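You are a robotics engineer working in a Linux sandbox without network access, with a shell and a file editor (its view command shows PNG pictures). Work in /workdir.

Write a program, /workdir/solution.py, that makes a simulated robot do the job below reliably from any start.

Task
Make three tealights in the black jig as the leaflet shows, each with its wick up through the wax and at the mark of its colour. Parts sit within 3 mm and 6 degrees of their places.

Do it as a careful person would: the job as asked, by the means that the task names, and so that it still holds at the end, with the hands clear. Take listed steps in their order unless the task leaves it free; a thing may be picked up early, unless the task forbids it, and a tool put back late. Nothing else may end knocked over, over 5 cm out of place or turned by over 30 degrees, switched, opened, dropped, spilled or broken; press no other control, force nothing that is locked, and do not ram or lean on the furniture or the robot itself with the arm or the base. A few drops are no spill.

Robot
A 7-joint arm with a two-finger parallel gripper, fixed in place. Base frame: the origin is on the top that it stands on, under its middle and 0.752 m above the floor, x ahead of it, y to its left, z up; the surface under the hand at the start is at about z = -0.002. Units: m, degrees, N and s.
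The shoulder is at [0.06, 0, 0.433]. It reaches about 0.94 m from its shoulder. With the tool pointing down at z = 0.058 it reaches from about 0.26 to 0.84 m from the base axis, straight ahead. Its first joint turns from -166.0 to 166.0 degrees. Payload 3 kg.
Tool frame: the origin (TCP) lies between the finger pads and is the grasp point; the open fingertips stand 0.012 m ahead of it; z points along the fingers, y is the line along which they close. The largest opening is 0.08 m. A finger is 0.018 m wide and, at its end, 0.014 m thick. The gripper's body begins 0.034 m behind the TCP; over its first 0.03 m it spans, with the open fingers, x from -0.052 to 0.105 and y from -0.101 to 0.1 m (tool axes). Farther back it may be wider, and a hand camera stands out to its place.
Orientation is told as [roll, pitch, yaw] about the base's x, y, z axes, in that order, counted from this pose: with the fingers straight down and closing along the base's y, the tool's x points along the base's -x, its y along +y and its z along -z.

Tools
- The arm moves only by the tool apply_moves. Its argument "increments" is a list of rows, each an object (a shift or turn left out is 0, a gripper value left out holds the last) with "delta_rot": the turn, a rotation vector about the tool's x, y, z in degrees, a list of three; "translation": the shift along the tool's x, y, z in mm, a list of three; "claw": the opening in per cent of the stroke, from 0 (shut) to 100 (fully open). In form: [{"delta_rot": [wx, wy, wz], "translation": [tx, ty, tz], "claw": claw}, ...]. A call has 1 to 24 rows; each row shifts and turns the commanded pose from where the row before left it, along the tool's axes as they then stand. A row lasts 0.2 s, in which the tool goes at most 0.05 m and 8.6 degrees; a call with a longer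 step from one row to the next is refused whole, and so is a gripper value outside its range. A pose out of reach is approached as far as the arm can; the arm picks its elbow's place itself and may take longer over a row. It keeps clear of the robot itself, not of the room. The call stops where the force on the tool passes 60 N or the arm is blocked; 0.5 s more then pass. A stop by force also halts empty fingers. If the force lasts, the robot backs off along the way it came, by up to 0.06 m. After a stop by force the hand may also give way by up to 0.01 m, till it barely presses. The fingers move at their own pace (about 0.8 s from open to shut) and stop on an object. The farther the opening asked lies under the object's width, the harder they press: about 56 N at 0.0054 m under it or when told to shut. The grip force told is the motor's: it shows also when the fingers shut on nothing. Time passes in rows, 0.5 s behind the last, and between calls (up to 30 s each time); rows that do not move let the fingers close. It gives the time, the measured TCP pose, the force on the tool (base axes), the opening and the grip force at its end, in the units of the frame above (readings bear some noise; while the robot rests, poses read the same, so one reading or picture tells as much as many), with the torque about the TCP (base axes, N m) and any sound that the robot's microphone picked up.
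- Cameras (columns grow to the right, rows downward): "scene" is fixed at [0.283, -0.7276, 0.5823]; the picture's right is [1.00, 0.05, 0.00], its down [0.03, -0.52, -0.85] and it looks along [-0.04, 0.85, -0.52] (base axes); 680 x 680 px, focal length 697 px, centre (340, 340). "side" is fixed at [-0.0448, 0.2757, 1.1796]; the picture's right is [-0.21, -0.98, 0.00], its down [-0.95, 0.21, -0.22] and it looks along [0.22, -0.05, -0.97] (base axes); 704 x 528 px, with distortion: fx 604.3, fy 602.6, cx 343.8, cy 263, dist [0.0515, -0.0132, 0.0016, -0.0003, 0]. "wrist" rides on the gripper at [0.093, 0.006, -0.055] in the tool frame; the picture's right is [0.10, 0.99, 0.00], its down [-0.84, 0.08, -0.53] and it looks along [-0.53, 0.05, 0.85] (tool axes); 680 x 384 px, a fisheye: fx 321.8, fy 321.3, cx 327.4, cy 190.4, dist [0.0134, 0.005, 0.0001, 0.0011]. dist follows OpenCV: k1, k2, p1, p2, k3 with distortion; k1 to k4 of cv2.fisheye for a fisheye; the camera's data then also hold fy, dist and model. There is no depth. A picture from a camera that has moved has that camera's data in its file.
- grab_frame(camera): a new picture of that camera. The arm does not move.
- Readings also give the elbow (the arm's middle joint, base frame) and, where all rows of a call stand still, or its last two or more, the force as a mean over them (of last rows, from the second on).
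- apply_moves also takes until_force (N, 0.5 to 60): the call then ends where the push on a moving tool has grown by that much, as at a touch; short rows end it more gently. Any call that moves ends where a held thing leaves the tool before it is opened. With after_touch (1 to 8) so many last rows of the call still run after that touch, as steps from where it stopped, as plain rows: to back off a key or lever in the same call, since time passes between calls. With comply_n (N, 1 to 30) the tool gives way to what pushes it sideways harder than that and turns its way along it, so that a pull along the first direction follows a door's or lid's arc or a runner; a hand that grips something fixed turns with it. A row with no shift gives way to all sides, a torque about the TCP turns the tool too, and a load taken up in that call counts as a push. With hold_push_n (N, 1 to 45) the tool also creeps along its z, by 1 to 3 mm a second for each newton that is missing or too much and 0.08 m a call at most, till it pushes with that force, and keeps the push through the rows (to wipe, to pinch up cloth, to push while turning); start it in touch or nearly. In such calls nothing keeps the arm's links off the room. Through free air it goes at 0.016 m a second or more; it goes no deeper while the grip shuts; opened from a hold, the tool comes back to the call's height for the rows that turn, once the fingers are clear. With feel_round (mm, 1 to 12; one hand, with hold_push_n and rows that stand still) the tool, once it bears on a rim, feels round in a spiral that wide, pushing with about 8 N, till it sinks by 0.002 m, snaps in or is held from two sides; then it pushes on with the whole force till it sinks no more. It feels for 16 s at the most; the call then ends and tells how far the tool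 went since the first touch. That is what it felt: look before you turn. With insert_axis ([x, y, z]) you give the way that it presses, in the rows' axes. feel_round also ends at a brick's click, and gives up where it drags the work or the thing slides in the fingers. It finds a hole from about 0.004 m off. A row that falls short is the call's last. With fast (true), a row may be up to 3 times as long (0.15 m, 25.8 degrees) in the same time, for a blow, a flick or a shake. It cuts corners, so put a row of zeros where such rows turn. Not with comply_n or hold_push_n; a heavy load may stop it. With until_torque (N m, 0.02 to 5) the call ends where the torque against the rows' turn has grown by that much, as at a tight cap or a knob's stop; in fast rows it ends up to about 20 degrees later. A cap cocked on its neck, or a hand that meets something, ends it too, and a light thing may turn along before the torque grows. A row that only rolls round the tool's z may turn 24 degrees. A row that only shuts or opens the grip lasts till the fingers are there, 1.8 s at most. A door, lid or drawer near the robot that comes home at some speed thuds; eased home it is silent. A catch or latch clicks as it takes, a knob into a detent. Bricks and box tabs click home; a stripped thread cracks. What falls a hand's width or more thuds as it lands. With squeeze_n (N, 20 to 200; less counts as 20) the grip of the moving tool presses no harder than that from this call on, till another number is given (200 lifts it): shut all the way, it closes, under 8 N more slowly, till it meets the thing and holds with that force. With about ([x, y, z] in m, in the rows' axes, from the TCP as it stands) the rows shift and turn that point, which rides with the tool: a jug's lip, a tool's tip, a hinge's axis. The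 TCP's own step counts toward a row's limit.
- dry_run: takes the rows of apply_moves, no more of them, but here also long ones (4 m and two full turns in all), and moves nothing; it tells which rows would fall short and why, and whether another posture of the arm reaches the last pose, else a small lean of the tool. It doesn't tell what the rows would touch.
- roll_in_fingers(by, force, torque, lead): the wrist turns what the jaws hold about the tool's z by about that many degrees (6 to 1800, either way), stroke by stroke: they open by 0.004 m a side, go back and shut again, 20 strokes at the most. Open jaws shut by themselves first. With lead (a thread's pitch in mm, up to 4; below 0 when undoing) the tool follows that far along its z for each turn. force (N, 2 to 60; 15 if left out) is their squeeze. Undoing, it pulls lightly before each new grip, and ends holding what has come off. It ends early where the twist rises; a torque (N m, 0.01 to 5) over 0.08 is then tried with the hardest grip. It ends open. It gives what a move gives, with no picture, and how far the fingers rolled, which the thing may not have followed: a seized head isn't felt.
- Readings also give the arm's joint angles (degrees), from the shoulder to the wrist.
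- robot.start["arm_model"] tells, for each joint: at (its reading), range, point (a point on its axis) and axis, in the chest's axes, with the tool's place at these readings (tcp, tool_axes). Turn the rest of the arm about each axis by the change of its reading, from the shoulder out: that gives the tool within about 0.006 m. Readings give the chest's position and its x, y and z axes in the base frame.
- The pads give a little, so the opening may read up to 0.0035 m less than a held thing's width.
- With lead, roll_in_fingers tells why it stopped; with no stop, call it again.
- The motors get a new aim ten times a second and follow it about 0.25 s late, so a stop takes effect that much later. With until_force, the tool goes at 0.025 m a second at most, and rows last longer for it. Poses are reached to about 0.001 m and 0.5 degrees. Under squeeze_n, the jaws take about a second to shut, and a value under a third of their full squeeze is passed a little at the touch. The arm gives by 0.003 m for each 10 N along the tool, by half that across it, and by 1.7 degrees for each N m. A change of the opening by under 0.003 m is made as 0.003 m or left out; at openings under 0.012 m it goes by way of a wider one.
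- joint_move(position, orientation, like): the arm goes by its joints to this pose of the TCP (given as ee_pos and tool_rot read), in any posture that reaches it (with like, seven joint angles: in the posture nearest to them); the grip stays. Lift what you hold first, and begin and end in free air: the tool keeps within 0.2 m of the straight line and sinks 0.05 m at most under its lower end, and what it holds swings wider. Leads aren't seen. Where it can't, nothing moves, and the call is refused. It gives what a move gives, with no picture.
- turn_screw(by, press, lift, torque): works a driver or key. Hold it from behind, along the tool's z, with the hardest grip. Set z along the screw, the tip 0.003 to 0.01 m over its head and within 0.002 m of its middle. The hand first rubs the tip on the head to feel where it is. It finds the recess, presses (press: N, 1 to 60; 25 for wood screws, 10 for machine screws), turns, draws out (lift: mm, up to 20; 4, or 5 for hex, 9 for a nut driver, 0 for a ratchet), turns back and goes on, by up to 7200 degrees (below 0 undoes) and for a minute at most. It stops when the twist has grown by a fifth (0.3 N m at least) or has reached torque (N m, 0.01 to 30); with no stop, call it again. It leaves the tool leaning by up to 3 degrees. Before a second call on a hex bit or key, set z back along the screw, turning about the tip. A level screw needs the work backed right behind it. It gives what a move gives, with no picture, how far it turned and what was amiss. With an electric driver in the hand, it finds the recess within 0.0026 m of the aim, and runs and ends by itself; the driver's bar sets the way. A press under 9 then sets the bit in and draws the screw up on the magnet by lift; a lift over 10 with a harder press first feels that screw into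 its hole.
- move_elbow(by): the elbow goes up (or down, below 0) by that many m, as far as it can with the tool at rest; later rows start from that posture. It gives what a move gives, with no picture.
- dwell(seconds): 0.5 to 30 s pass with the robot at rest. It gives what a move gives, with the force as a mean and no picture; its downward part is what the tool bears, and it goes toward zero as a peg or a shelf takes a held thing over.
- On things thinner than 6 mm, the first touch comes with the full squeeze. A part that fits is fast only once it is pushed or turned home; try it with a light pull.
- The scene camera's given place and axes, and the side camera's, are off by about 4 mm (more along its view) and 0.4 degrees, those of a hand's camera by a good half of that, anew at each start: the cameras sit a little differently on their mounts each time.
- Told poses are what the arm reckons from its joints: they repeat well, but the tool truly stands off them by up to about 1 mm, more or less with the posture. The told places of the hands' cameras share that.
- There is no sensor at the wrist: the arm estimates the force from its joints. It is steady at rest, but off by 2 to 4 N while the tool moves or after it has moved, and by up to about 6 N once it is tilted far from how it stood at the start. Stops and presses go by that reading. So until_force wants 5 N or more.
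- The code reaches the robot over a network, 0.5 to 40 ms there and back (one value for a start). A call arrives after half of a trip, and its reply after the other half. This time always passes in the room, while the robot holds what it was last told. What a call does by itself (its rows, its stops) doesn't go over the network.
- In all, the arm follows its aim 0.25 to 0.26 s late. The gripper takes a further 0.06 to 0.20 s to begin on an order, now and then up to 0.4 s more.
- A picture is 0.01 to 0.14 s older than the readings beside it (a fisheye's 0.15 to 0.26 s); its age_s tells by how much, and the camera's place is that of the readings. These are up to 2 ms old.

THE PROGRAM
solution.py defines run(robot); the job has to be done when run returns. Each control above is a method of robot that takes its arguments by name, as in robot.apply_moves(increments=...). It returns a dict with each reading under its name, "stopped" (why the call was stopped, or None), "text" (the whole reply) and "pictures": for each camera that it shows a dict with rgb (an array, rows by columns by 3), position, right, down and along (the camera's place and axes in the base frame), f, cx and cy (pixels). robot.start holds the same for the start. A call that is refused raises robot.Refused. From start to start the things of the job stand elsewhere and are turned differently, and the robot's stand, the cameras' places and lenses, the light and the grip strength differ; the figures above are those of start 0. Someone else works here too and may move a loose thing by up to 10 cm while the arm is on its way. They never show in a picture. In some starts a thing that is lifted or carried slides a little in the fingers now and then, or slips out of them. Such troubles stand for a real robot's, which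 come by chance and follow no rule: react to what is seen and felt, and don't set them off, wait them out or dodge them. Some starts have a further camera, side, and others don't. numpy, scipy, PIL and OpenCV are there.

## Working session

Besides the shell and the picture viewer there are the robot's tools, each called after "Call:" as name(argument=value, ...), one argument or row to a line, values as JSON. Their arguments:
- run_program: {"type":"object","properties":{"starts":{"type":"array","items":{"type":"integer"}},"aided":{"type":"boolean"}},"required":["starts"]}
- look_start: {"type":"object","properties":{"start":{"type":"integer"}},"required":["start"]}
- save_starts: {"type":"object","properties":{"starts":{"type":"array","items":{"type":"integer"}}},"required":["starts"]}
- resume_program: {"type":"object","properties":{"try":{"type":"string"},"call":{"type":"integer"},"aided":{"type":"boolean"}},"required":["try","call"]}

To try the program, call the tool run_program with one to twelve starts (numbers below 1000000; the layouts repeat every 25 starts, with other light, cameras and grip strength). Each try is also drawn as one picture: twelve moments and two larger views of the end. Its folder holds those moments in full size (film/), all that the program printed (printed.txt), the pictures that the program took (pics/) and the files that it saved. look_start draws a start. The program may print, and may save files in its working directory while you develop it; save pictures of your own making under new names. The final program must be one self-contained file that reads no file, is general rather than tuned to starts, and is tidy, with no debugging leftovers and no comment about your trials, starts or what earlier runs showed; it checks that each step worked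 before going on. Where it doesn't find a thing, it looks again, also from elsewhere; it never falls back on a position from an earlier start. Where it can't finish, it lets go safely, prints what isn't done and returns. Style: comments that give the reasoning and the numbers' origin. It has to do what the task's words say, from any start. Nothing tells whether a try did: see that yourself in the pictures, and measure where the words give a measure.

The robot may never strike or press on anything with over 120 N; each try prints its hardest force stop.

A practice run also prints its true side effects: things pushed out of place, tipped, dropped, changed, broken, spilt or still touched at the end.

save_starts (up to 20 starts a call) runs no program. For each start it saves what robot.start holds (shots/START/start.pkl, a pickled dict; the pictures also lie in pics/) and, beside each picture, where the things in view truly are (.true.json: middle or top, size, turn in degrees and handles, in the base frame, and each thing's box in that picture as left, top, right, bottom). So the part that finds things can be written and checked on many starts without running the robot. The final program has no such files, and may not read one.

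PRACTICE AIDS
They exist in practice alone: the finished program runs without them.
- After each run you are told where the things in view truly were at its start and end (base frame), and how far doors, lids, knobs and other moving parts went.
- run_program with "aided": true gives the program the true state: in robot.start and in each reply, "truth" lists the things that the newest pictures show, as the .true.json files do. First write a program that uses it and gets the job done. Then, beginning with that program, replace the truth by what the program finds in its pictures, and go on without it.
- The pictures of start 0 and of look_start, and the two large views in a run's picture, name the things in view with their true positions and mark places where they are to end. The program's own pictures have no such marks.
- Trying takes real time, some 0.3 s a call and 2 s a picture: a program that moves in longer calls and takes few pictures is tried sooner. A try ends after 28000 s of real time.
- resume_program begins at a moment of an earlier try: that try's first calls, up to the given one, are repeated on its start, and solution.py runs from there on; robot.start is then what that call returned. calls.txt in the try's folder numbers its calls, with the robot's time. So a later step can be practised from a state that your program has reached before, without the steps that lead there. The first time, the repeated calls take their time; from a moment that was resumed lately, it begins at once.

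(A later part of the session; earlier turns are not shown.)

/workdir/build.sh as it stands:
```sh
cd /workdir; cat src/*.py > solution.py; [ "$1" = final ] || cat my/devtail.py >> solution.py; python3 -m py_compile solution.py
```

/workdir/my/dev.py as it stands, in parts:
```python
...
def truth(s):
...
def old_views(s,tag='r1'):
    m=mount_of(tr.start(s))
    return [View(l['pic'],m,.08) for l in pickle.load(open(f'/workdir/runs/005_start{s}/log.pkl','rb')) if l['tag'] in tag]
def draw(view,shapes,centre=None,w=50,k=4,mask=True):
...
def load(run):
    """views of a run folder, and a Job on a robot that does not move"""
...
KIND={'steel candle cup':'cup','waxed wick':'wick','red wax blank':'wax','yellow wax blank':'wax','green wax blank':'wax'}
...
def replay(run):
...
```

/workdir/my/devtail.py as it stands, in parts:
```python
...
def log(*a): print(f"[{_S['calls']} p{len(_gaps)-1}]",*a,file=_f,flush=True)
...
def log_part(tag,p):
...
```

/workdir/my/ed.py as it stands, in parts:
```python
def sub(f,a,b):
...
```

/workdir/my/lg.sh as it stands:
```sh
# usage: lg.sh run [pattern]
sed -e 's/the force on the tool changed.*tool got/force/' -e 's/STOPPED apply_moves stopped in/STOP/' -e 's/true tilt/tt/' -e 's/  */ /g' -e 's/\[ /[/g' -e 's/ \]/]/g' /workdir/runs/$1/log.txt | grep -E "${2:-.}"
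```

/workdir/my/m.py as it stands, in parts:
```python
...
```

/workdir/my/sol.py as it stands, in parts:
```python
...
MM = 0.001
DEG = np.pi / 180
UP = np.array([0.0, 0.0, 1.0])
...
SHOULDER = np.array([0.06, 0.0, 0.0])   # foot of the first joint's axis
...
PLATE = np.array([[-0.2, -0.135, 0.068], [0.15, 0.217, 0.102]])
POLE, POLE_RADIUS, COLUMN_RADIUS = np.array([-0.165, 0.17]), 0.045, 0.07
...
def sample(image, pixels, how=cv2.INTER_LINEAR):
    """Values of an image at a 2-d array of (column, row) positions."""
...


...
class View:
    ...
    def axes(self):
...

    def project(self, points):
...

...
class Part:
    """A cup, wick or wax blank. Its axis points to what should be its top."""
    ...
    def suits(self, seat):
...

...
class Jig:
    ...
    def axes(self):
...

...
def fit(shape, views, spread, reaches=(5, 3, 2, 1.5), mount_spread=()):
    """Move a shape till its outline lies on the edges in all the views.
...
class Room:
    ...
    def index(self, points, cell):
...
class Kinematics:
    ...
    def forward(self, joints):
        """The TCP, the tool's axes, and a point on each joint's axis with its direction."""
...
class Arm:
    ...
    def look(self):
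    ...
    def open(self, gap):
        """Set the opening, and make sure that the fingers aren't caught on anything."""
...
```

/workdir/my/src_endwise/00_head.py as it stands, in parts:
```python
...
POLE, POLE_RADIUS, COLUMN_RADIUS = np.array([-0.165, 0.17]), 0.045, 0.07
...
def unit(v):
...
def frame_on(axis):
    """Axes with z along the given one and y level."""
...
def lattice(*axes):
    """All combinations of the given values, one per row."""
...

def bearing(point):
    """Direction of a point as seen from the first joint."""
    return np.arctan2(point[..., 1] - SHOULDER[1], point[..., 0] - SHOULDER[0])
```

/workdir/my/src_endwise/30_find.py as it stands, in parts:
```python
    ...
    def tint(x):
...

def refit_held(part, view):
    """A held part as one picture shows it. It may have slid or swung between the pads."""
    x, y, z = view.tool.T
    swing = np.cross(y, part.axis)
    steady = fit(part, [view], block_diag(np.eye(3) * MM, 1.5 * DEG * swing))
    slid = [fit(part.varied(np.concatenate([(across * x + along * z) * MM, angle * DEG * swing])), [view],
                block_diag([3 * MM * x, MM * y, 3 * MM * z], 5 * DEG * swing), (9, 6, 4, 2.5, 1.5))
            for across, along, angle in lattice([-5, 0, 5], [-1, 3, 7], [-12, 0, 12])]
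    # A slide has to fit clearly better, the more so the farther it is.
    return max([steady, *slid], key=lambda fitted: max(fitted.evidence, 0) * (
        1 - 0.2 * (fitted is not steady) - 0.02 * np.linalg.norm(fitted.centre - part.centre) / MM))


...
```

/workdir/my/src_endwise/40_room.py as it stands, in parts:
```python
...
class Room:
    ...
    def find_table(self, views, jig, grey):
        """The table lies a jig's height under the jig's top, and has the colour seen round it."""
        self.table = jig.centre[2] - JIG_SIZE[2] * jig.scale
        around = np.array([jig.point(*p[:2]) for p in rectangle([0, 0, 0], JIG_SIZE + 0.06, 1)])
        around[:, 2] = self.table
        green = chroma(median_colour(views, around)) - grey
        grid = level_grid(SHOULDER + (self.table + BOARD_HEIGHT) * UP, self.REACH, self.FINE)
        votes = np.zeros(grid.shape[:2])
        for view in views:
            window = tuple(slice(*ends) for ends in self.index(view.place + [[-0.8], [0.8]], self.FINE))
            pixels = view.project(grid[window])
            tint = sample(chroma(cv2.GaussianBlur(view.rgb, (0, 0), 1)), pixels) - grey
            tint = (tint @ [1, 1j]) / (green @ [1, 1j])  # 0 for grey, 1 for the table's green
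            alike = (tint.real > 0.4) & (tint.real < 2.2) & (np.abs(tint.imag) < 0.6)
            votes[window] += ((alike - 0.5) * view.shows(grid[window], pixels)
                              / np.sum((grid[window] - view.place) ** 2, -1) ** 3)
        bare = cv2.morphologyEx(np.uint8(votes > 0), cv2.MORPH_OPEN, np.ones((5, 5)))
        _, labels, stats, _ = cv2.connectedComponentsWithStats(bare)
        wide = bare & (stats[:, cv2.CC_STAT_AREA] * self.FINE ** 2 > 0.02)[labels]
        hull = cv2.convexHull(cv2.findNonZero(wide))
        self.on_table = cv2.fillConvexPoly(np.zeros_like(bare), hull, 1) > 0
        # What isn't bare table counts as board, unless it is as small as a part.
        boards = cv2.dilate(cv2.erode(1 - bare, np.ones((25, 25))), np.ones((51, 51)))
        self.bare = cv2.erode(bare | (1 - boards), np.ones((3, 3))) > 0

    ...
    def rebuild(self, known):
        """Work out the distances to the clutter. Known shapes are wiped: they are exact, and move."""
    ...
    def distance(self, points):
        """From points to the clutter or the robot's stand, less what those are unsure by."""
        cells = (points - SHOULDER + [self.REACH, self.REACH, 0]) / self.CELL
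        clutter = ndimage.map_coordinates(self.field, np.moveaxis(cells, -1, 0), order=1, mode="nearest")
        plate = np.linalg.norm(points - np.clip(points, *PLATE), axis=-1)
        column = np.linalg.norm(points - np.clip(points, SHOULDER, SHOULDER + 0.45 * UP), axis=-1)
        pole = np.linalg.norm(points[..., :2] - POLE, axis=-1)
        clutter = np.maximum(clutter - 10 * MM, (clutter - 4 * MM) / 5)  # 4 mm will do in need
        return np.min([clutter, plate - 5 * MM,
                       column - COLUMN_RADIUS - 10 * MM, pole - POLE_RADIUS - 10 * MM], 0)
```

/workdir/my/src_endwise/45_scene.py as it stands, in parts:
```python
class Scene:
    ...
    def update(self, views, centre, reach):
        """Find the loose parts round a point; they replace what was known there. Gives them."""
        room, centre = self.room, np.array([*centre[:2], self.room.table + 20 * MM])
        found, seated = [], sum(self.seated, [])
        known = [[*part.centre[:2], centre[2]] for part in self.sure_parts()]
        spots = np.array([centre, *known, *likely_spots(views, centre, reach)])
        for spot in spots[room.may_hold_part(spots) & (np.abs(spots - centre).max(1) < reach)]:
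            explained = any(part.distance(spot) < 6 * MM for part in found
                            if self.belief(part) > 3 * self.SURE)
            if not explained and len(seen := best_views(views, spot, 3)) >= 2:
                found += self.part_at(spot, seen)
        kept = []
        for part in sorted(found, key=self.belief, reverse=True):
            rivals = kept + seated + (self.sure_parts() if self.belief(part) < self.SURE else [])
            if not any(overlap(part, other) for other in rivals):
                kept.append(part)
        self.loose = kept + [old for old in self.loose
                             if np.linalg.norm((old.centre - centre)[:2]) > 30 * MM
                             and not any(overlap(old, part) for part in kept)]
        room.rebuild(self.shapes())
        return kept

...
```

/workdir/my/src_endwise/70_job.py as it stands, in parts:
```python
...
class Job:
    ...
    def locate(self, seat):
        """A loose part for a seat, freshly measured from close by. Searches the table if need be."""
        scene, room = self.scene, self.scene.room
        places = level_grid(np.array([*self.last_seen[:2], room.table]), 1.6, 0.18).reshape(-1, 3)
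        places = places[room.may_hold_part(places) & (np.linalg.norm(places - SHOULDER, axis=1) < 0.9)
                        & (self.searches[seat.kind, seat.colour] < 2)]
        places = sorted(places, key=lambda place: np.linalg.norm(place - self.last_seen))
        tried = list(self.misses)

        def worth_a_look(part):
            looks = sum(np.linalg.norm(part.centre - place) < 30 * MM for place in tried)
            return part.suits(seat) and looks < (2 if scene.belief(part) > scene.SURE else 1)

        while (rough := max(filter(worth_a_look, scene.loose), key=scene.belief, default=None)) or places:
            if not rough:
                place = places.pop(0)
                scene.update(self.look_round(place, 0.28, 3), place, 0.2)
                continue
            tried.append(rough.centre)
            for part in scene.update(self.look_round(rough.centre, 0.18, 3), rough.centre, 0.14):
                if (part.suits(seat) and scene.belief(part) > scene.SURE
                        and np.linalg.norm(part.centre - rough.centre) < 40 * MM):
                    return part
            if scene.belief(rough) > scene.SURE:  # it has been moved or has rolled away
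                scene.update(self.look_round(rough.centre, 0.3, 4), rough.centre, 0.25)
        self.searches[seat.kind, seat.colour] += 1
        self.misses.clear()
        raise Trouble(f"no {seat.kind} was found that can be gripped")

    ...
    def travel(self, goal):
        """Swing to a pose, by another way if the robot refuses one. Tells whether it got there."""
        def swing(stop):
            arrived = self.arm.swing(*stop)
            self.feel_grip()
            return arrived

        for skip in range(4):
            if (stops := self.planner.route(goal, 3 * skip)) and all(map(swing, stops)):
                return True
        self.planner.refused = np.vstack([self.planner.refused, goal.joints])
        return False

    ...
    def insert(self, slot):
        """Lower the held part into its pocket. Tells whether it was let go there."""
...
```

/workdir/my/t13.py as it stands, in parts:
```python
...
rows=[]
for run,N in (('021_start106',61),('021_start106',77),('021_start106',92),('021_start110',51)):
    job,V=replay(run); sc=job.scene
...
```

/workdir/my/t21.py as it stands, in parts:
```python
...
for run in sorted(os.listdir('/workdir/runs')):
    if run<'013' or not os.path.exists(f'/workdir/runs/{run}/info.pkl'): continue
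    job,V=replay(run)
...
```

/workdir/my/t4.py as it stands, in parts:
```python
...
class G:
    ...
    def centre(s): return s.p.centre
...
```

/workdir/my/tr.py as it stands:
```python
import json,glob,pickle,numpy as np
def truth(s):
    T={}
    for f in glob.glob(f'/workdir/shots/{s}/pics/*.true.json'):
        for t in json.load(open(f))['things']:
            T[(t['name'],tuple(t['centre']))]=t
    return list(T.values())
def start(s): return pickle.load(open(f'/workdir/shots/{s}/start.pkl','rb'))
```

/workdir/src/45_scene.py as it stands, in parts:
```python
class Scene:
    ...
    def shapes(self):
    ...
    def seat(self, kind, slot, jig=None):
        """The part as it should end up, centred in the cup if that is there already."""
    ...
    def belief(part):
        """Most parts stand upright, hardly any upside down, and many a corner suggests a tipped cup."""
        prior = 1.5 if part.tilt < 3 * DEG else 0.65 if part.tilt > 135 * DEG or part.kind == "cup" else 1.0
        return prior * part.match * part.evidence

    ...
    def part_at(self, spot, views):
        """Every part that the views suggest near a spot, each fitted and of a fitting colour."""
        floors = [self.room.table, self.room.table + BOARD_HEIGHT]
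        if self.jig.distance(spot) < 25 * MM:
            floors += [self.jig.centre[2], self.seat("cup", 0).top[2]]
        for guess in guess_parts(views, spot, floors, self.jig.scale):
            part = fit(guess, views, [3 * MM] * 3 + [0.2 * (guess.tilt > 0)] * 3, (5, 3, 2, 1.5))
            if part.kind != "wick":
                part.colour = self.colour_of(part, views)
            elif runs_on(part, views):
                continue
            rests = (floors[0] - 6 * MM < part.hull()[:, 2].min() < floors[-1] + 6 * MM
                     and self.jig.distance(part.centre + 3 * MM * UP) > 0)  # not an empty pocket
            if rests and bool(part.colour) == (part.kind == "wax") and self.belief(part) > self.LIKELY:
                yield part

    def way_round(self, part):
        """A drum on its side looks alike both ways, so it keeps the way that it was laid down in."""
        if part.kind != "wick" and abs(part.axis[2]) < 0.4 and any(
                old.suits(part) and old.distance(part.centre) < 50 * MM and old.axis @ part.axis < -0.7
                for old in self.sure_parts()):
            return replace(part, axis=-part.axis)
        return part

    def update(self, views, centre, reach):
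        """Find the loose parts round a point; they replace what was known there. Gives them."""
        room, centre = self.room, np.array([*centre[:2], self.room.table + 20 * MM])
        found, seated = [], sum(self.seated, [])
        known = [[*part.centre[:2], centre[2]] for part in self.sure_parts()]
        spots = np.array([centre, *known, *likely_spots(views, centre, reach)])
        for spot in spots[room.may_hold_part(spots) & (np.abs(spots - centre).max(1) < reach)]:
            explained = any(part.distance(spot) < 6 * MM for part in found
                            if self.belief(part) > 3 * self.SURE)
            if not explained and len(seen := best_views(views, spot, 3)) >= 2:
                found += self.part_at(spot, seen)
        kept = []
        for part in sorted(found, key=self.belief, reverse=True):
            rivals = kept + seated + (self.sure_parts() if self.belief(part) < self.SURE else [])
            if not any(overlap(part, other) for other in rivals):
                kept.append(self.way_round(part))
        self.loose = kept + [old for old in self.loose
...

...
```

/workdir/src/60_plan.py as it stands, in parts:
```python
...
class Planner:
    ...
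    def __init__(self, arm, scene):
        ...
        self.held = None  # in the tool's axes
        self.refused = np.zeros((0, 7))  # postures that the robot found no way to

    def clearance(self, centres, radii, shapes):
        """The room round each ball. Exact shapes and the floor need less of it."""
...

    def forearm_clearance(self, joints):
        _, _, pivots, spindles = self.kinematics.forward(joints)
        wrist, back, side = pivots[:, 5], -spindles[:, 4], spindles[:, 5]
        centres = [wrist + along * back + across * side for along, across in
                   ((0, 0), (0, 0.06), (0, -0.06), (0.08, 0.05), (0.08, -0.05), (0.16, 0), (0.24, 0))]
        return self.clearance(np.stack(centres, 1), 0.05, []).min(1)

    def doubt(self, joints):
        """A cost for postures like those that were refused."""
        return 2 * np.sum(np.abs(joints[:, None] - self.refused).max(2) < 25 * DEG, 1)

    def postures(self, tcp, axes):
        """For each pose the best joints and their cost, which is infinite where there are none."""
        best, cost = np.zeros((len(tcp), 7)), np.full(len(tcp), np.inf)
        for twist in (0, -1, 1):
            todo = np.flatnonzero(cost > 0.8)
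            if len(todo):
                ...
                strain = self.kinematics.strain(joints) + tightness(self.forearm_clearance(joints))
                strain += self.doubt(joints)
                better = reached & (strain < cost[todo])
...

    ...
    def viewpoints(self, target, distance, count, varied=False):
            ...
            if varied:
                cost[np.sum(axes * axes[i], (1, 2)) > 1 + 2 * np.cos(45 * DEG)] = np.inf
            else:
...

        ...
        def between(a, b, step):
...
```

```bash
cd /workdir/my; cat > t22.py <<'E'
from dev import *
L=[]
for run in sorted(os.listdir('/workdir/runs')):
    if run<'017' or not os.path.exists(f'/workdir/runs/{run}/info.pkl'): continue
    I=pickle.load(open(f'/workdir/runs/{run}/info.pkl','rb'))
    for t,n,d in I['rec']:
        if t.startswith('    b') and d['kind']=='cup':
            p=Part(**d)
            if 3*DEG<p.tilt: L.append((round(p.match*p.evidence*1e3),run[:3]+run[9:].rjust(4),n,round(p.tilt/DEG),(p.centre*1e3).round().astype(int).tolist(),round(float(p.match),2)))
L.sort(reverse=True); print(len(L))
for l in L:
    if 17<=l[0]<32: print(*l)
job,V=replay('020_start8')
for N in (276,280):
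    p=[Part(**d) for t,n,d in job.info['rec'] if n==N and t=='grip'][0]; vs=V[N-2:N+1]
    q=fit(replace(p,axis=-p.axis),vs,[MM]*3+[.02]*3,(2,1.5)); print(p.evidence,q.evidence)
    cv2.imwrite('a.png',np.hstack([cv2.resize(draw(v,[s],p.centre,55,4,False),(250,250),interpolation=cv2.INTER_AREA) for s in (p,q) for v in vs]))
from collections import Counter
print(Counter((t['name'][-5:],int(t['tilt']//10*10)) for s in range(40) for t in tr.truth(s) if t['name'] in KIND))
E
python3 t22.py; cd ..;  grep -h REFUSED runs/014_start4/log.txt runs/017_start14/log.txt runs/021_start1{06,10}/log.txt | python3 -c "
import sys,numpy as np
S=[]
for l in sys.stdin:
    d=eval(l[l.index('{'):]); s=f\"{l[l.index('move')+5:l.index(';')]} {(np.array(d['position'])*1e3).round()} {np.round(d['orientation'])} {np.round(d['like'])}\"
    if s not in S: S.append(s); print(l[:6],s)
"
```

```text
394
31 021 110 117 90 [111, 487, 15] 0.61
31 017  14 98 58 [99, 734, 17] 0.61
30 021 110 221 90 [112, 488, 14] 0.62
30 020   5 155 89 [376, -183, 16] 0.64
30 020   5 123 90 [113, 354, 16] 0.64
29 021 110 285 91 [111, 487, 15] 0.67
29 017  14 107 57 [99, 735, 17] 0.59
28 021 106 135 90 [71, 533, 16] 0.62
28 021 106 89 90 [72, 535, 14] 0.61
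27 021 110 63 90 [111, 487, 15] 0.6
27 021 106 306 89 [71, 535, 13] 0.64
27 017  24 40 65 [464, -93, 31] 0.6
26 021 110 254 36 [231, 908, 16] 0.6
26 021 110 169 89 [111, 487, 16] 0.65
26 019   5 235 84 [630, 207, 17] 0.61
26 017  17 134 50 [237, -40, 17] 0.59
25 021 109 39 63 [238, -410, 29] 0.57
25 021 106 226 90 [72, 535, 15] 0.62
25 018  19 39 51 [689, 493, 14] 0.64
24 021 110 72 90 [111, 487, 15] 0.62
24 021 106 321 91 [72, 534, 14] 0.59
24 021 106 208 51 [173, 336, 16] 0.57
24 021 106 180 41 [260, 536, 16] 0.57
23 021 107 39 66 [449, -203, 21] 0.58
23 021 106 345 90 [72, 535, 15] 0.62
22 021 106 333 91 [73, 535, 16] 0.57
22 021 106 236 90 [72, 534, 13] 0.6
22 021 106 38 74 [397, 54, 17] 0.61
22 019   0 40 51 [191, 824, 30] 0.55
22 017  19 39 51 [689, 492, 15] 0.62
22 017  15 39 69 [415, 34, 18] 0.57
21 021 110 136 89 [111, 488, 15] 0.55
21 021 106 204 31 [20, 690, 27] 0.55
21 021 106 144 45 [-57, 870, 16] 0.55
21 020  23 36 95 [295, 133, 13] 0.61
21 018   0 192 56 [489, -194, 22] 0.53
20 021 106 302 31 [21, 703, 15] 0.54
20 021 106 223 91 [70, 533, 14] 0.61
20 021 106 201 59 [454, 12, 16] 0.6
20 019   0 65 54 [480, -147, 32] 0.53
20 018   0 180 49 [-114, 562, 21] 0.54
20 018   0 54 55 [478, -147, 33] 0.53
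19 021 110 124 88 [111, 486, 14] 0.53
19 021 106 357 57 [177, 628, 18] 0.54
19 021 106 99 144 [283, 366, 17] 0.51
19 021 106 99 144 [227, 375, 15] 0.52
19 018   0 279 56 [490, -194, 22] 0.51
19 017  24 40 71 [405, -22, 22] 0.58
19 017  14 98 58 [8, 745, 17] 0.57
18 021 110 75 133 [286, -45, 19] 0.51
18 021 107 62 55 [438, -46, 12] 0.54
18 021 106 281 139 [255, 534, 14] 0.52
18 021 106 245 135 [-18, 887, 23] 0.56
18 021 106 245 44 [-58, 865, 16] 0.54
18 021 106 245 28 [210, 889, 15] 0.6
18 020   8 257 32 [448, -23, 23] 0.48
18 020   8 72 71 [323, 583, 17] 0.51
18 020   8 72 68 [470, -221, 29] 0.52
18 019  14 40 60 [137, 731, 18] 0.55
18 019   0 40 102 [471, 100, 30] 0.51
18 018  19 39 129 [735, 435, 14] 0.58
18 017  24 40 85 [-85, -151, 17] 0.56
18 017  18 39 75 [171, -54, 20] 0.57
17 021 110 111 84 [110, 486, 16] 0.51
17 021 109 39 69 [276, -286, 19] 0.54
17 021 106 99 90 [71, 534, 13] 0.55
17 019   5 193 98 [521, -204, 17] 0.52
17 019   5 127 60 [474, 186, 20] 0.48
17 019   0 70 53 [467, 29, 35] 0.47
17 019   0 40 61 [495, -195, 31] 0.5
17 018   0 192 56 [484, -248, 32] 0.48
0.08700209560706335 0.07834881458911562
0.08228458142252804 0.0772072011534621
Counter({(' wick', 0): 119, ('e cup', 0): 116, ('blank', 0): 116, ('blank', 30): 2, ('blank', 20): 2, ('e cup', 20): 2, ('e cup', 30): 2, (' wick', 90): 1})
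[69 p3 it found no way there [ 262. -148.   54.] [-20.  45.  43.] [ 57.  59. -42. 164. -15.   1. -15.]
[69 p3 it found no way there [ 294. -171.  195.] [-20.  45.  43.] [ 80.  27. -88. 170. -50.  27. -14.]
[69 p3 it found no way there [ 318. -173.  228.] [-26.  44.  40.] [  93.   31. -100.  170.  -44.   28.  -19.]
[71 p3 it found no way there [ 310. -183.  254.] [-20.  45.  43.] [ 107.   26. -118.  170.  -45.   37.  -27.]
[185 p it found no way there [259. 358. 180.] [  0. -30.  -0.] [143.  34. -64. 159.   6.   1.  79.]
[263 p it found no way there [ 70. 533.  64.] [  0. -26.  30.] [128.  49. -34. 129. -17.   0.  92.]
[271 p it found no way there [ 69. 523. 104.] [  0. -26.  30.] [132.  42. -37. 135. -18.   2.  91.]
[637 p it found no way there [ 32. 536.  64.] [  0.  45. -78.] [133.  49. -34. 126. 159.  38.  39.]
[638 p it found no way there [ 33. 525. 104.] [  0.  45. -78.] [135.  42. -36. 131. 156.  36.  39.]
[639 p it found no way there [ 34. 509. 164.] [  0.  45. -78.] [138.  30. -41. 137. 152.  30.  38.]
[646 p it found no way there [ 30. 529. 188.] [  3.  46. -76.] [139.  28. -41. 134. 154.  26.  35.]
[176 p it found no way there [200.  20.  80.] [-0. 37. 30.] [ 23.  24.  -8. 170. -15.  24.   0.]
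[191 p it found no way there [201.  16.  80.] [  0.  37. -30.] [-16.  24.  12. 170.  28.  23.  -4.]
[220 p it found no way there [359.   7. 159.] [  0.   0. 109.] [-54.   7.  43. 170. -42.   7. -78.]
[494 p it found no way there [200.  16.  80.] [  0.  37. -30.] [-63.  33.  32. 169. -41.  27.  43.]
[495 p it found no way there [221.  18. 120.] [  0.  37. -30.] [-84.  30.  54. 170. -36.  38.  43.]
[512 p it found no way there [201.  19.  81.] [-0. 37. 30.] [-32.  29.  30. 166. -57.  40.  29.]
[824 p it found no way there [200.  16.  80.] [  0.  37. -30.] [ 41.  30. -30. 166.  65.  42. -28.]
[849 p it found no way there [182.  21.  84.] [ -1. -19. 180.] [   9.   32.  -24.  167. -105.  -10.  -89.]
```

View /workdir/my/a.png

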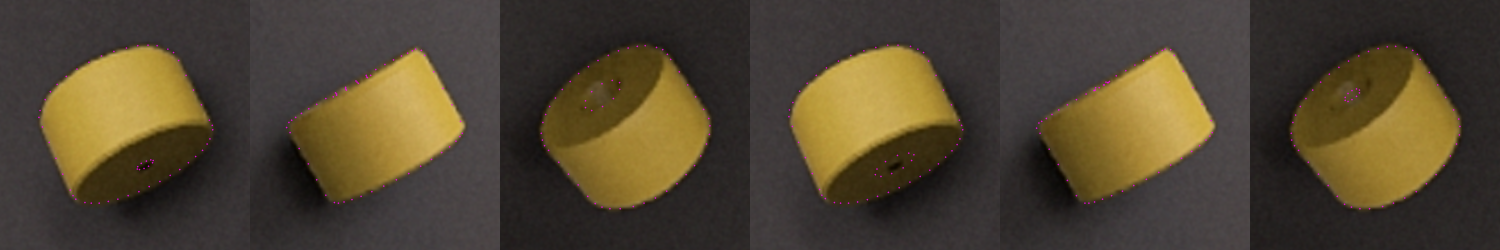

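```bash
cd /workdir/my; cat > t23.py <<'E'
from dev import *
np.set_printoptions(precision=0)
job,V=replay('021_start110'); pl=job.planner; K=pl.kinematics
print(np.degrees(K.low),np.degrees(K.high))
def feats(q):
    tcp,ax,piv,sp=K.forward(np.radians(q)[None]); c=tcp[0]+pl.hand[:,:3]@ax[0].T
    plate=np.linalg.norm(c-np.clip(c,*PLATE),axis=1)-pl.hand[:,3]
    col=np.linalg.norm(c-np.clip(c,SHOULDER,SHOULDER+.45*UP),axis=1)-COLUMN_RADIUS-pl.hand[:,3]
    w=piv[0,5]
    return np.array([plate.min()*1e3,plate.argmin(),col.min()*1e3,np.linalg.norm((w-SHOULDER)[:2])*1e3,w[2]*1e3,*(np.linalg.norm(piv[0,[2,3],:2]-POLE,axis=1)*1e3),np.linalg.norm(np.linspace(piv[0,3],w,9)[:,:2]-POLE,axis=1).min()*1e3]),tcp[0]*1e3
S=[]
for f in sorted(glob.glob('/workdir/runs/0[12]*/log.txt')):
    for l in open(f):
        if 'REFUSED joint' in l and 'like' in l:
            q=np.round(eval(l[l.index('{'):])['like'],1)
            if str(q) not in S: S.append(str(q)); print(f[14:27],q,*feats(q))
A=[]
for f in sorted(glob.glob('/workdir/runs/0[12]*/log.txt')):
    L=open(f).readlines()
    for l,m in zip(L,L[1:]):
        if ' pose [' in l and 'REFUSED' not in m and 'reached' not in m:
            q=np.array(re.findall(r'\[([^\]]*)\]',l)[-1].split(),float); A.append((q,*feats(q)))
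for k in (0,2,3,6):
    print('accepted by',k)
    for a in sorted(A,key=lambda a:a[1][k])[:5]: print(*a)
E
python3 t23.py
```

```text
[-164.  -99. -164.    6. -164.  -33. -209.] [164.  99. 164. 174. 164. 179. 119.]
011_start10/l [ -66.   34.   32.  170.  -84.   25. -112.] [ 34.  12.  41. 182. 284. 445. 514. 461.] [201.  18.  80.]
011_start10/l [ -5.  27.   4. 167. -68.  22. -73.] [ 43.  12.  42. 205. 285. 411. 478. 462.] [214.  14.  66.]
014_start4/lo [ 57.  59. -42. 164. -15.   1. -15.] [ 34.  12.  66. 193. 246. 375. 438. 429.] [ 262. -147.   54.]
014_start4/lo [ 80.  27. -88. 170. -50.  27. -14.] [117.  12. 103. 231. 388. 251. 334. 334.] [ 294. -171.  195.]
014_start4/lo [  93.   31. -100.  170.  -44.   28.  -19.] [152.  12. 121. 234. 411. 217. 299. 299.] [ 318. -173.  229.]
014_start4/lo [ 107.   26. -118.  170.  -45.   36.  -26.] [175.  12. 122. 235. 438. 188. 269. 269.] [ 310. -183.  255.]
017_start14/l [143.  34. -64. 159.   6.   1.  79.] [137.   0. 209. 283. 350. 107. 106. 106.] [259. 358. 179.]
021_start106/ [128.  49. -34. 130. -17.   0.  92.] [201.  24. 336. 414. 252.  79. 117. 117.] [ 69. 533.  64.]
021_start106/ [132.  42. -37. 135. -18.   2.  91.] [204.  13. 325. 403. 291.  85. 106. 106.] [ 70. 523. 104.]
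021_start106/ [133.  49. -34. 126. 159.  38.  39.] [151.  31. 243. 433. 257.  63.  96.  96.] [ 32. 536.  63.]
021_start106/ [135.  42. -36. 131. 156.  36.  39.] [172.  30. 233. 422. 298.  80.  91.  91.] [ 33. 525. 104.]
021_start106/ [138.  30. -41. 137. 152.  30.  38.] [202.  29. 216. 407. 359. 126. 103. 103.] [ 33. 509. 163.]
021_start106/ [139.  28. -41. 134. 154.  26.  35.] [228.  29. 230. 424. 380. 134. 107. 107.] [ 31. 529. 188.]
021_start110/ [ 23.  24.  -8. 170. -15.  24.   0.] [ 20.  12.  16. 195. 298. 362. 426. 426.] [201.  20.  80.]
021_start110/ [-16.  24.  12. 170.  28.  23.  -4.] [ 20.   0.  18. 192. 298. 404. 473. 453.] [201.  16.  80.]
021_start110/ [-54.   7.  43. 170. -42.   7. -78.] [148.  12. 124. 227. 365. 319. 393. 393.] [359.   7. 158.]
021_start110/ [-63.  34.  32. 169. -40.  27.  43.] [ 20.   0.  18. 190. 284. 445. 514. 468.] [200.  16.  80.]
021_start110/ [-84.  30.  54. 170. -36.  38.  43.] [ 62.   0.  38. 208. 324. 409. 480. 475.] [221.  19. 121.]
021_start110/ [-32.  30.  30. 166. -57.  40.  29.] [ 21.  12.  17. 219. 292. 437. 499. 470.] [201.  19.  81.]
021_start110/ [ 41.  30. -30. 166.  65.  42. -28.] [ 19.   0.  17. 217. 291. 349. 420. 420.] [199.  16.  80.]
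021_start110/ [   9.   32.  -24.  166. -105.  -10.  -89.] [ 36.  12.  20. 202. 278. 417. 489. 480.] [182.  21.  84.]
accepted by 0
[   4.   40.  -33.  153.  149.   22. -110.] [  1.  32.  82. 284. 264. 455. 522. 522.] [ 228. -224.   56.]
[  43.   24.   -2.  165.   -3.   14. -181.] [ 19.   0. 129. 225. 296. 329. 377. 377.] [232. 146.  71.]
[  47.   26.   19.  158.   21.   16. -149.] [ 21.  10. 148. 272. 299. 327. 348. 336.] [147. 276.  76.]
[  48.   25.    4.  166.    3.    5. -176.] [ 22.   2. 137. 216. 292. 322. 360. 356.] [206. 196.  69.]
[ 19.  50. -39. 165.  -5. -18. -67.] [ 23.  12.  98. 195. 256. 463. 525. 477.] [ 249. -222.   58.]
accepted by 2
[ 13.  24.  -2. 167.  -5.  27.  -0.] [ 51.  12.  24. 212. 296. 377. 443. 443.] [212.  23.  78.]
[ -33.   28.    9.  169. -103.   11.  -99.] [ 44.  12.  28. 189. 283. 430. 502. 467.] [195.  16.  80.]
[ 16.  22.   1. 169.   2.  19.   0.] [ 59.  32.  30. 202. 302. 365. 428. 428.] [227.  53.  79.]
[ 16.  22.   1. 169.   2.  19.   0.] [ 59.  32.  30. 202. 302. 365. 428. 428.] [227.  53.  79.]
[ -46.   29.   27.  170.  -82.   25. -129.] [ 34.   0.  43. 188. 292. 434. 503. 459.] [199.  21.  80.]
accepted by 3
[ -46.   29.   27.  170.  -82.   25. -129.] [ 34.   0.  43. 188. 292. 434. 503. 459.] [199.  21.  80.]
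[ -33.   28.    9.  169. -103.   11.  -99.] [ 44.  12.  28. 189. 283. 430. 502. 467.] [195.  16.  80.]
[  3.  24.   2. 170.   1.  -6.   4.] [ 65.  32.  71. 191. 296. 389. 456. 442.] [308.  24.  78.]
[  3.  24.   2. 170.   1.  -6.   4.] [ 65.  32.  71. 191. 296. 389. 456. 442.] [308.  24.  78.]
[ 29.  24. -16. 170. -25. -15.  99.] [ 85.   0.  96. 193. 299. 354. 422. 422.] [321.  88.  93.]
accepted by 6
[123.  49. -46. 151. -14. -11. 102.] [ 79.  13. 214. 299. 268. 100. 156. 156.] [260. 364.  79.]
[113.  31. -28. 141. -26.  18. -51.] [128.  12. 269. 377. 316. 163. 180. 180.] [144. 434. 104.]
[118.  59. -45. 138. -33.  22. -33.] [ 66.  27. 225. 358. 234. 120. 183. 183.] [341. 302.  55.]
[103.  46. -10. 120. -17.  65. -14.] [124.  12. 273. 460. 246. 181. 207. 207.] [113. 369.  55.]
[103.  69. -24.  75. -24.  53. -57.] [363.  12. 518. 629. 242. 197. 239. 239.] [217. 675.  59.]
```

```bash
cd /workdir && python3 - <<'E'
import sys; sys.path.insert(0,'my')
from ed import *
between('src/45_scene.py','    def way_round(','    def update(','')
sub('src/45_scene.py','kept.append(self.way_round(part))','kept.append(part)')
between('src/45_scene.py','''        """Most parts stand upright''','''        return prior''','''        """Most parts stand upright, and many a corner suggests a cup that is tipped at an odd angle."""
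        odd = part.kind == "cup" and abs(part.tilt - 90 * DEG) > 3 * DEG
        prior = 1.5 if part.tilt < 3 * DEG else 0.65 if odd else 1.0
''')
sub('src/45_scene.py','''self.belief(part) > self.LIKELY:
                yield part
''','''self.belief(part) > self.LIKELY:
                yield right_way_round(part, views)
''')
sub('src/30_find.py','''def refit_held(''','''def open_at_top(cup, views):
    """Whether a cup's axis points to its open end, by the end that a view shows best.

    The base mirrors its surroundings evenly, to 3 % of its brightness; the inside varies by over 10 %.
    """
    view = max(views, key=lambda view: abs(unit(view.place - cup.centre) @ cup.axis))
    faces_top = (view.place - cup.centre) @ cup.axis > 0
    grid = lattice(*[np.linspace(-1, 1, 13)] * 2)
    grid = grid[np.linalg.norm(grid, axis=1) < 1]
    spots = (cup.top if faces_top else cup.foot) + 0.8 * cup.radius * grid @ frame_on(cup.axis)[:, :2].T
    brightness = np.log(sample(view.rgb, view.project(spots)[None])[0].mean(1) + 8)
    uneven = np.std(brightness - grid @ np.linalg.lstsq(grid, brightness - brightness.mean(), rcond=None)[0])
    return faces_top == (uneven > 0.06)


def right_way_round(part, views):
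    """A drum's silhouette is alike both ways round, so this goes by its faces."""
    if part.kind == "wick" or part.kind == "cup" and open_at_top(part, views):
        return part
    flipped = fit(replace(part, axis=-part.axis), views, [MM] * 3 + [0] * 3)
    # Wax has a small hole on top and a wide one underneath; in doubt, it is the right way up.
    return flipped if part.kind == "cup" else max(
        part, flipped, key=lambda wax: wax.evidence + 3 * MM * wax.axis[2])


def refit_held(''')
sub('src/40_room.py','''        return np.min([clutter, plate - 5 * MM,
                       column - COLUMN_RADIUS - 10 * MM, pole - POLE_RADIUS - 10 * MM], 0)
''','''        column -= COLUMN_RADIUS + 22 * MM  # the robot refuses to come nearer to itself
        return np.min([clutter, plate - 5 * MM, column, pole - POLE_RADIUS - 10 * MM], 0)
''')
between('src/60_plan.py','    def forearm_clearance(','    def postures(','''    def forearm_clearance(self, joints):
        """For each posture, the room round the forearm and the elbow."""
        _, _, pivots, spindles = self.kinematics.forward(joints)
        wrist, back, side = pivots[:, 5], -spindles[:, 4], spindles[:, 5]
        centres = [wrist + along * back + across * side for along, across in
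                   ((0, 0), (0, 0.06), (0, -0.06), (0.08, 0.05), (0.08, -0.05), (0.16, 0), (0.24, 0))]
        return np.minimum(self.clearance(np.stack(centres, 1), 0.05, []).min(1),
                          self.room.distance(pivots[:, 3]) - 0.085)

    def doubt(self, tcp, axes, joints):
        """A cost for poses and postures like those that were refused."""
        return sum(1.5 * (np.abs(joints - pose.joints).max(1) < 25 * DEG)
                   + 1.0 * alike(axes, pose.axes, 25 * DEG) * (np.linalg.norm(tcp - pose.tcp, axis=1) < 30 * MM)
                   for pose in self.refused)

''')
sub('src/60_plan.py','strain += self.doubt(joints)','strain += self.doubt(tcp[todo], axes[todo], joints)')
sub('src/60_plan.py','self.refused = np.zeros((0, 7))  # postures that the robot found no way to','self.refused = []  # poses that there was no way to')
sub('src/60_plan.py','cost[np.sum(axes * axes[i], (1, 2)) > 1 + 2 * np.cos(45 * DEG)] = np.inf','cost[alike(axes, axes[i], 45 * DEG)] = np.inf')
sub('src/00_head.py','''def bearing(''','''def alike(axes, other, angle):
    """Which of some sets of axes are turned by less than this angle from another."""
    return np.sum(axes * other, (-2, -1)) > 1 + 2 * np.cos(angle)


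def bearing(''')
sub('src/40_room.py','alike = (tint.real','greenish = (tint.real'); sub('src/40_room.py','((alike - 0.5)','((greenish - 0.5)')
sub('src/70_job.py','self.planner.refused = np.vstack([self.planner.refused, goal.joints])','self.planner.refused.append(goal)')
between('src/70_job.py','        def worth_a_look(','            if not rough:','''        def promise(part):
            """Its belief, halved by each vain try at its place; 0 if it isn't worth a look."""
            belief = scene.belief(part) / 2 ** sum(np.linalg.norm(part.centre - p) < 30 * MM for p in tried)
            return belief * (part.suits(seat) and belief > scene.LIKELY)

        while (rough := max(filter(promise, scene.loose), key=promise, default=None)) or places:
''')
sub('my/devtail.py','MESS=0\n','''FLIP=1
if FLIP:
    _loc=Job.locate; _fl=Counter()
    def _lo(self,seat):
        p=_loc(self,seat)
        if seat.kind=='wax' and _fl[seat.colour]<2:
            _fl[seat.colour]+=1; log_part('FLIP',p); p.axis=-p.axis
        return p
    Job.locate=_lo
MESS=0
''')
E
sh build.sh; cd my; cat > t24.py <<'E'
from dev import *
# replay the close looks of all gripped drums
n0=0;t0=time.time()
for run in sys.argv[1:]:
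    job,V=replay(run); sc=job.scene; sc.room.rebuild(sc.shapes())
    for t,n,d in job.info['rec']:
        if t=='grip' and d['kind']!='wick':
            p=Part(**d); vs=V[n-2:n+1]; n0+=1
            q=max(sc.part_at(np.array([*p.centre[:2],sc.room.table+.02]),vs),key=sc.belief)
            f=fit(replace(q,axis=-q.axis),vs,[MM]*3+[0]*3)
            if p.tilt>3*DEG or q.tilt>3*DEG or q.kind=='wax' and q.evidence-f.evidence<.012: print(run,n,q.kind,round(p.tilt/DEG),round(q.tilt/DEG),round(p.axis@q.axis),f'b{sc.belief(q)*1e3:.0f} margin {(q.evidence-f.evidence)*1e3:.0f}')
print(n0,(time.time()-t0)/n0)
E
python3 t24.py 021_start106 021_start110 021_start102 020_start8 021_start101 021_start107
```

```text
021_start106 61 cup 151 28 -1 b35 margin 3
021_start106 69 cup 90 90 -1 b33 margin 2
021_start106 77 cup 179 179 1 b30 margin 1
021_start106 92 cup 91 90 1 b30 margin -1
021_start110 51 cup 150 30 -1 b31 margin 2
021_start110 285 cup 91 91 1 b28 margin 0
021_start110 359 wax 0 1 1 b106 margin 12
021_start102 145 wax 36 36 1 b69 margin 16
021_start102 155 wax 23 24 1 b47 margin 22
020_start8 276 wax 90 90 1 b68 margin 12
020_start8 280 wax 90 90 1 b65 margin 10
53 0.6906959425728276
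```

Call:
run_program(
  starts=[106,110],
  aided=true,
)

```text
start 106: the program ran to its end; ended at 978 s after 701 calls; force stops 0; side effects: none; picture: runs/022_start106/film.png
truly, at the start (base frame, m): wicking jig middle [0.291, 0.459, 0.007], turned -26.0 degrees; steel candle cup middle [0.21, 0.781, 0.018], turned 21.0 degrees; waxed wick middle [0.189, 0.677, 0.025], turned 41.0 degrees; red wax blank middle [0.279, 0.301, 0.016], turned -78.0 degrees; steel candle cup middle [0.32, 0.627, 0.018], turned 132.0 degrees; waxed wick middle [0.29, 0.742, 0.025], turned 131.0 degrees; yellow wax blank middle [0.367, 0.111, 0.016], turned -95.0 degrees; steel candle cup middle [0.455, 0.593, 0.014], turned 157.0 degrees; waxed wick middle [0.381, 0.64, 0.025], turned 16.0 degrees; green wax blank middle [0.213, 0.143, 0.016], turned 47.0 degrees; mould half middle [0.029, 0.695, 0.044], turned -102.0 degrees
truly, at the end (base frame, m): wicking jig middle [0.291, 0.459, 0.007], turned -26.0 degrees; steel candle cup middle [0.294, 0.465, 0.021], turned 180.0 degrees; waxed wick middle [0.353, 0.436, 0.03], turned -92.0 degrees; red wax blank middle [0.235, 0.494, 0.022], turned -120.0 degrees; steel candle cup middle [0.235, 0.494, 0.021], turned -128.0 degrees; waxed wick middle [0.235, 0.494, 0.03], turned -4.0 degrees; yellow wax blank middle [0.294, 0.466, 0.022], turned 63.0 degrees; steel candle cup middle [0.354, 0.436, 0.021], turned 82.0 degrees; waxed wick middle [0.294, 0.466, 0.03], turned -135.0 degrees; green wax blank middle [0.353, 0.436, 0.022], turned 9.0 degrees; wax blank board middle [0.291, 0.193, 0.001], turned -101.0 degrees
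Pocket 1: the fingers missed the wax.
Pocket 2: the fingers met something on their way to the wax.
All three tealights are made.

start 110: the program ran to its end; ended at 1076 s after 760 calls; force stops 0; side effects: none; picture: runs/022_start110/film.png
truly, at the start (base frame, m): wicking jig middle [0.332, 0.312, 0.01], turned -118.0 degrees; steel candle cup middle [0.198, 0.018, 0.02], turned 58.0 degrees; waxed wick middle [0.262, 0.497, 0.017], turned -125.0 degrees; red wax blank middle [0.249, 0.763, 0.018], turned 96.0 degrees; steel candle cup middle [0.31, 0.482, 0.017], turned -125.0 degrees; waxed wick middle [0.373, 0.592, 0.027], turned 28.0 degrees; yellow wax blank middle [0.374, 0.699, 0.018], turned -67.0 degrees; steel candle cup middle [0.33, 0.024, 0.02], turned 100.0 degrees; waxed wick middle [0.424, 0.537, 0.027], turned -98.0 degrees; green wax blank middle [0.3, 0.161, 0.018], turned -22.0 degrees; yellow t-shirt middle [0.574, 0.365, 0.043], its own corners (two of the hem, then the upper outer ends) [[0.482, 0.419, -0.001], [0.511, 0.397, -0.001], [0.473, 0.338, 0.028], [0.476, 0.351, 0.001]], the middle of its top edge [0.63, 0.337, 0.076], 12% lying open; tealight leaflet middle [0.524, -0.033, 0.13], turned -97.0 degrees; wax blank board middle [0.276, 0.057, 0.003], turned -98.0 degrees
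truly, at the end (base frame, m): wicking jig middle [0.332, 0.312, 0.01], turned -118.0 degrees; steel candle cup middle [0.338, 0.308, 0.024], turned -149.0 degrees; waxed wick middle [0.307, 0.247, 0.033], turned 131.0 degrees; red wax blank middle [0.371, 0.369, 0.024], turned -150.0 degrees; steel candle cup middle [0.371, 0.37, 0.024], turned -159.0 degrees; waxed wick middle [0.371, 0.369, 0.033], turned -62.0 degrees; yellow wax blank middle [0.338, 0.308, 0.024], turned 44.0 degrees; steel candle cup middle [0.307, 0.247, 0.024], turned 26.0 degrees; waxed wick middle [0.338, 0.308, 0.033], turned 141.0 degrees; green wax blank middle [0.307, 0.247, 0.024], turned -56.0 degrees; wax blank board middle [0.276, 0.057, 0.003], turned -98.0 degrees; yellow t-shirt middle [0.574, 0.365, 0.043], its own corners (two of the hem, then the upper outer ends) [[0.482, 0.419, -0.001], [0.511, 0.397, -0.001], [0.473, 0.338, 0.028], [0.476, 0.351, 0.001]], the middle of its top edge [0.63, 0.337, 0.076], 12% lying open
Pocket 2: the cup can't be reached.
Pocket 1: the wax slipped out of the fingers.
Pocket 1: the fingers missed the wax.
Pocket 3: the fingers missed the wax.
Pocket 3: the fingers missed the wax.
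All three tealights are made.
```

```bash
cd /workdir && for r in 022_start106 022_start110; do echo $r; sh my/lg.sh $r 'FLIP|TROUBLE|grip .*wax|REFUSED|cpu| gap (4|[0-2][0-9]\.)' | cut -c1-130; done;  sh my/lg.sh 022_start110 . | grep -B12 "can't be reached" | grep -E "pose|REF" | cut -c1-300 | head -3
```

```text
022_start106
[327 p116] FLIP red wax [280.2 301.7 16.2] tilt 0.0 m0.87 ev91 ERR [1.2 0.7 0.2] tt 0
[327 p116] grip red wax [280.2 301.7 16.2] tilt 180.0 m0.87 ev91 ERR [1.2 0.7 0.2] tt 0
[357 p124] FLIP red wax [121.1 344.9 12.2] tilt 90.1 m0.79 ev78 ERR [0.1 0.9 0.2] tt 90
[357 p124] grip red wax [121.1 344.9 12.2] tilt 89.9 m0.79 ev78 ERR [0.1 0.9 0.2] tt 90
[384 p132] grip red wax [123.1 363.6 4.6] tilt 1.5 m0.81 ev81 ERR [0.1 0.6 -0.4] tt 180
[410 p140] grip red wax [236. 494.5 24.] tilt 2.3 m0.60 ev31 ERR [1. 0.5 -1.] tt 179
[419 p141] TROUBLE the fingers missed the wax
[438 p147] FLIP yellow wax [368. 111.2 15.8] tilt 2.1 m0.83 ev85 ERR [1. 0.2 -0.2] tt 0
[438 p147] grip yellow wax [368. 111.2 15.8] tilt 177.9 m0.83 ev85 ERR [1. 0.2 -0.2] tt 0
[445 p148] TROUBLE the fingers met something on their way to the wax
[454 p151] FLIP yellow wax [367.7 111.3 15.7] tilt 2.6 m0.82 ev83 ERR [0.7 0.3 -0.3] tt 0
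[454 p151] grip yellow wax [367.7 111.3 15.7] tilt 177.4 m0.82 ev83 ERR [0.7 0.3 -0.3] tt 0
[490 p159] grip yellow wax [69.8 532.2 12.5] tilt 89.8 m0.84 ev78 ERR [0.8 1.2 0.5] tt 90
[551 p176] grip yellow wax [78.6 539.5 5.3] tilt 1.3 m0.88 ev91 ERR [0.6 1.5 0.3] tt 0
[587 p187] FLIP green wax [213.7 142.9 16.1] tilt 0.0 m0.78 ev75 ERR [0.7 -0.1 0.1] tt 0
[587 p187] grip green wax [213.7 142.9 16.1] tilt 180.0 m0.78 ev75 ERR [0.7 -0.1 0.1] tt 0
[620 p195] FLIP green wax [123.3 348.5 12.1] tilt 90.5 m0.69 ev58 ERR [0.3 1.5 0.1] tt 90
[620 p195] grip green wax [123.3 348.5 12.1] tilt 89.5 m0.69 ev58 ERR [0.3 1.5 0.1] tt 90
[650 p203] grip green wax [126.6 355.9 3.4] tilt 2.0 m0.65 ev59 ERR [0.6 0.9 -1.6] tt 180
[701 p220] cpu 203.47151183900002
022_start110
[125 p52] REFUSED joint_move it found no way there; nothing moved {'position': [0.1996345534777392, 0.017478237026782365, 0.079198
[125 p52] REFUSED joint_move it found no way there; nothing moved {'position': [0.2498926420446781, 0.05293710437567082, 0.1182], 
[128 p52] REFUSED joint_move it found no way there; nothing moved {'position': [0.1996345534777392, 0.017478237026782365, 0.079198
[128 p52] TROUBLE the cup can't be reached
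[308 p110] FLIP red wax [248. 762.8 18.2] tilt 0.0 m0.83 ev86 ERR [-1. -0.2 0.2] tt 0
[308 p110] grip red wax [248. 762.8 18.2] tilt 180.0 m0.83 ev86 ERR [-1. -0.2 0.2] tt 0
[344 p118] FLIP red wax [199. 389.7 15.] tilt 90.1 m0.81 ev76 ERR [-0. -0.3 -0.] tt 90
[344 p118] grip red wax [199. 389.7 15.] tilt 89.9 m0.81 ev76 ERR [-0. -0.3 -0.] tt 90
[380 p126] grip red wax [72.1 359.7 6.7] tilt 1.6 m0.79 ev79 ERR [0.1 0.7 -0.3] tt 180
[388 p127] TROUBLE the wax slipped out of the fingers
[395 p130] grip red wax [71.9 359.6 7.3] tilt 0.0 m0.79 ev81 
[423 p138] grip red wax [371.2 370.1 27.9] tilt 1.4 m0.62 ev34 ERR [0.2 0.1 -0.1] tt 179
[432 p139] TROUBLE the fingers missed the wax
[446 p145] FLIP yellow wax [372.8 699.6 19.3] tilt 0.0 m0.83 ev85 ERR [-1.2 0.6 1.3] tt 0
[446 p145] grip yellow wax [372.8 699.6 19.3] tilt 180.0 m0.83 ev85 ERR [-1.2 0.6 1.3] tt 0
[478 p153] FLIP yellow wax [180.2 401.2 14.9] tilt 89.6 m0.77 ev74 ERR [0.2 0.2 -0.1] tt 90
[478 p153] grip yellow wax [180.2 401.2 14.9] tilt 90.4 m0.77 ev74 ERR [0.2 0.2 -0.1] tt 90
[515 p161] grip yellow wax [73.1 361.4 6.5] tilt 0.0 m0.78 ev79 
[551 p172] FLIP green wax [300.1 161.6 18.3] tilt 0.0 m0.83 ev85 ERR [0.1 0.6 0.3] tt 0
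[551 p172] grip green wax [300.1 161.6 18.3] tilt 180.0 m0.83 ev85 ERR [0.1 0.6 0.3] tt 0
[581 p180] FLIP green wax [105.5 499.1 14.] tilt 89.8 m0.73 ev66 ERR [-0.5 0.1 -0.] tt 90
[581 p180] grip green wax [105.5 499.1 14.] tilt 90.2 m0.73 ev66 ERR [-0.5 0.1 -0.] tt 90
[617 p188] grip green wax [72.5 359.7 6.6] tilt 0.0 m0.63 ev58 ERR [-0.5 0.7 -0.4] tt 180
[672 p205] grip green wax [190.9 399.1 6.5] tilt 2.1 m0.61 ev53 ERR [-0.1 0.1 -0.5] tt 180
[700 p213] grip green wax [307.5 246.7 28.1] tilt 1.2 m0.56 ev28 ERR [0.5 -0.3 0.1] tt 179
[708 p214] TROUBLE the fingers missed the wax
[716 p217] grip green wax [308.2 247.6 28.] tilt 1.6 m0.53 ev25 ERR [1.2 0.6 0.] tt 178
[726 p218] TROUBLE the fingers missed the wax
[757 p230] cpu 194.26597672199998
[124 p52] grip pose [199.6 17.5 79.2] [175.2 -15.3 -0.] [-33. 28. 8. 168. -103. 9. -96.] cost 2.18
[125 p52] REFUSED joint_move it found no way there; nothing moved {'position': [0.1996345534777392, 0.017478237026782365, 0.07919803297720629], 'orientation': [-1.2722218725854067e-14, -15.27913059863493, 175.1905830892837], 'like': [-32.99648560389227, 28.40621046179172, 8.335329225913934, 168.3740
[125 p52] REFUSED joint_move it found no way there; nothing moved {'position': [0.2498926420446781, 0.05293710437567082, 0.1182], 'orientation': [23.200000000000006, 7.500000000000004, 108.4], 'like': [-33.14194695956029, 14.845182194469075, 39.46130033907946, 169.99999999999997, -46.536074645243836
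```

```bash
cd /workdir/my; cat > t13.py <<'E'
from dev import *
rows=[]
for run,N in (('022_start106',132),('022_start106',116),('022_start106',203),('022_start106',187),('022_start110',161),('022_start110',145),('022_start110',205),('022_start110',172)):
    job,V=replay(run); sc=job.scene
    p=[Part(**d) for t,n,d in job.info['rec'] if n==N and t=='grip'][0]
    vs=V[N-2:N+1]
    q=fit(replace(p,axis=-UP),vs,[MM]*3+[0]*3)
    print(N,p.evidence,'flipped',q.evidence)
    rows.append(np.hstack([cv2.resize(draw(v,[],q.foot,36,4,False),(250,250),interpolation=cv2.INTER_AREA) for v in vs]))
cv2.imwrite('a.png',np.vstack([np.hstack(rows[i:i+2]) for i in range(0,8,2)]))
E
python3 t13.py
```

```text
132 0.0805845461847318 flipped 0.07258438891689807
116 0.09084705292418967 flipped 0.07011491867493963
203 0.05895741067720927 flipped 0.05315567879441968
187 0.074919258883462 flipped 0.054062257202185056
161 0.07883150732640783 flipped 0.07469911287327986
145 0.08466845180814235 flipped 0.06938741387461594
205 0.05299357315309312 flipped 0.050027691201167845
172 0.08507050368294594 flipped 0.06777738359567632
```

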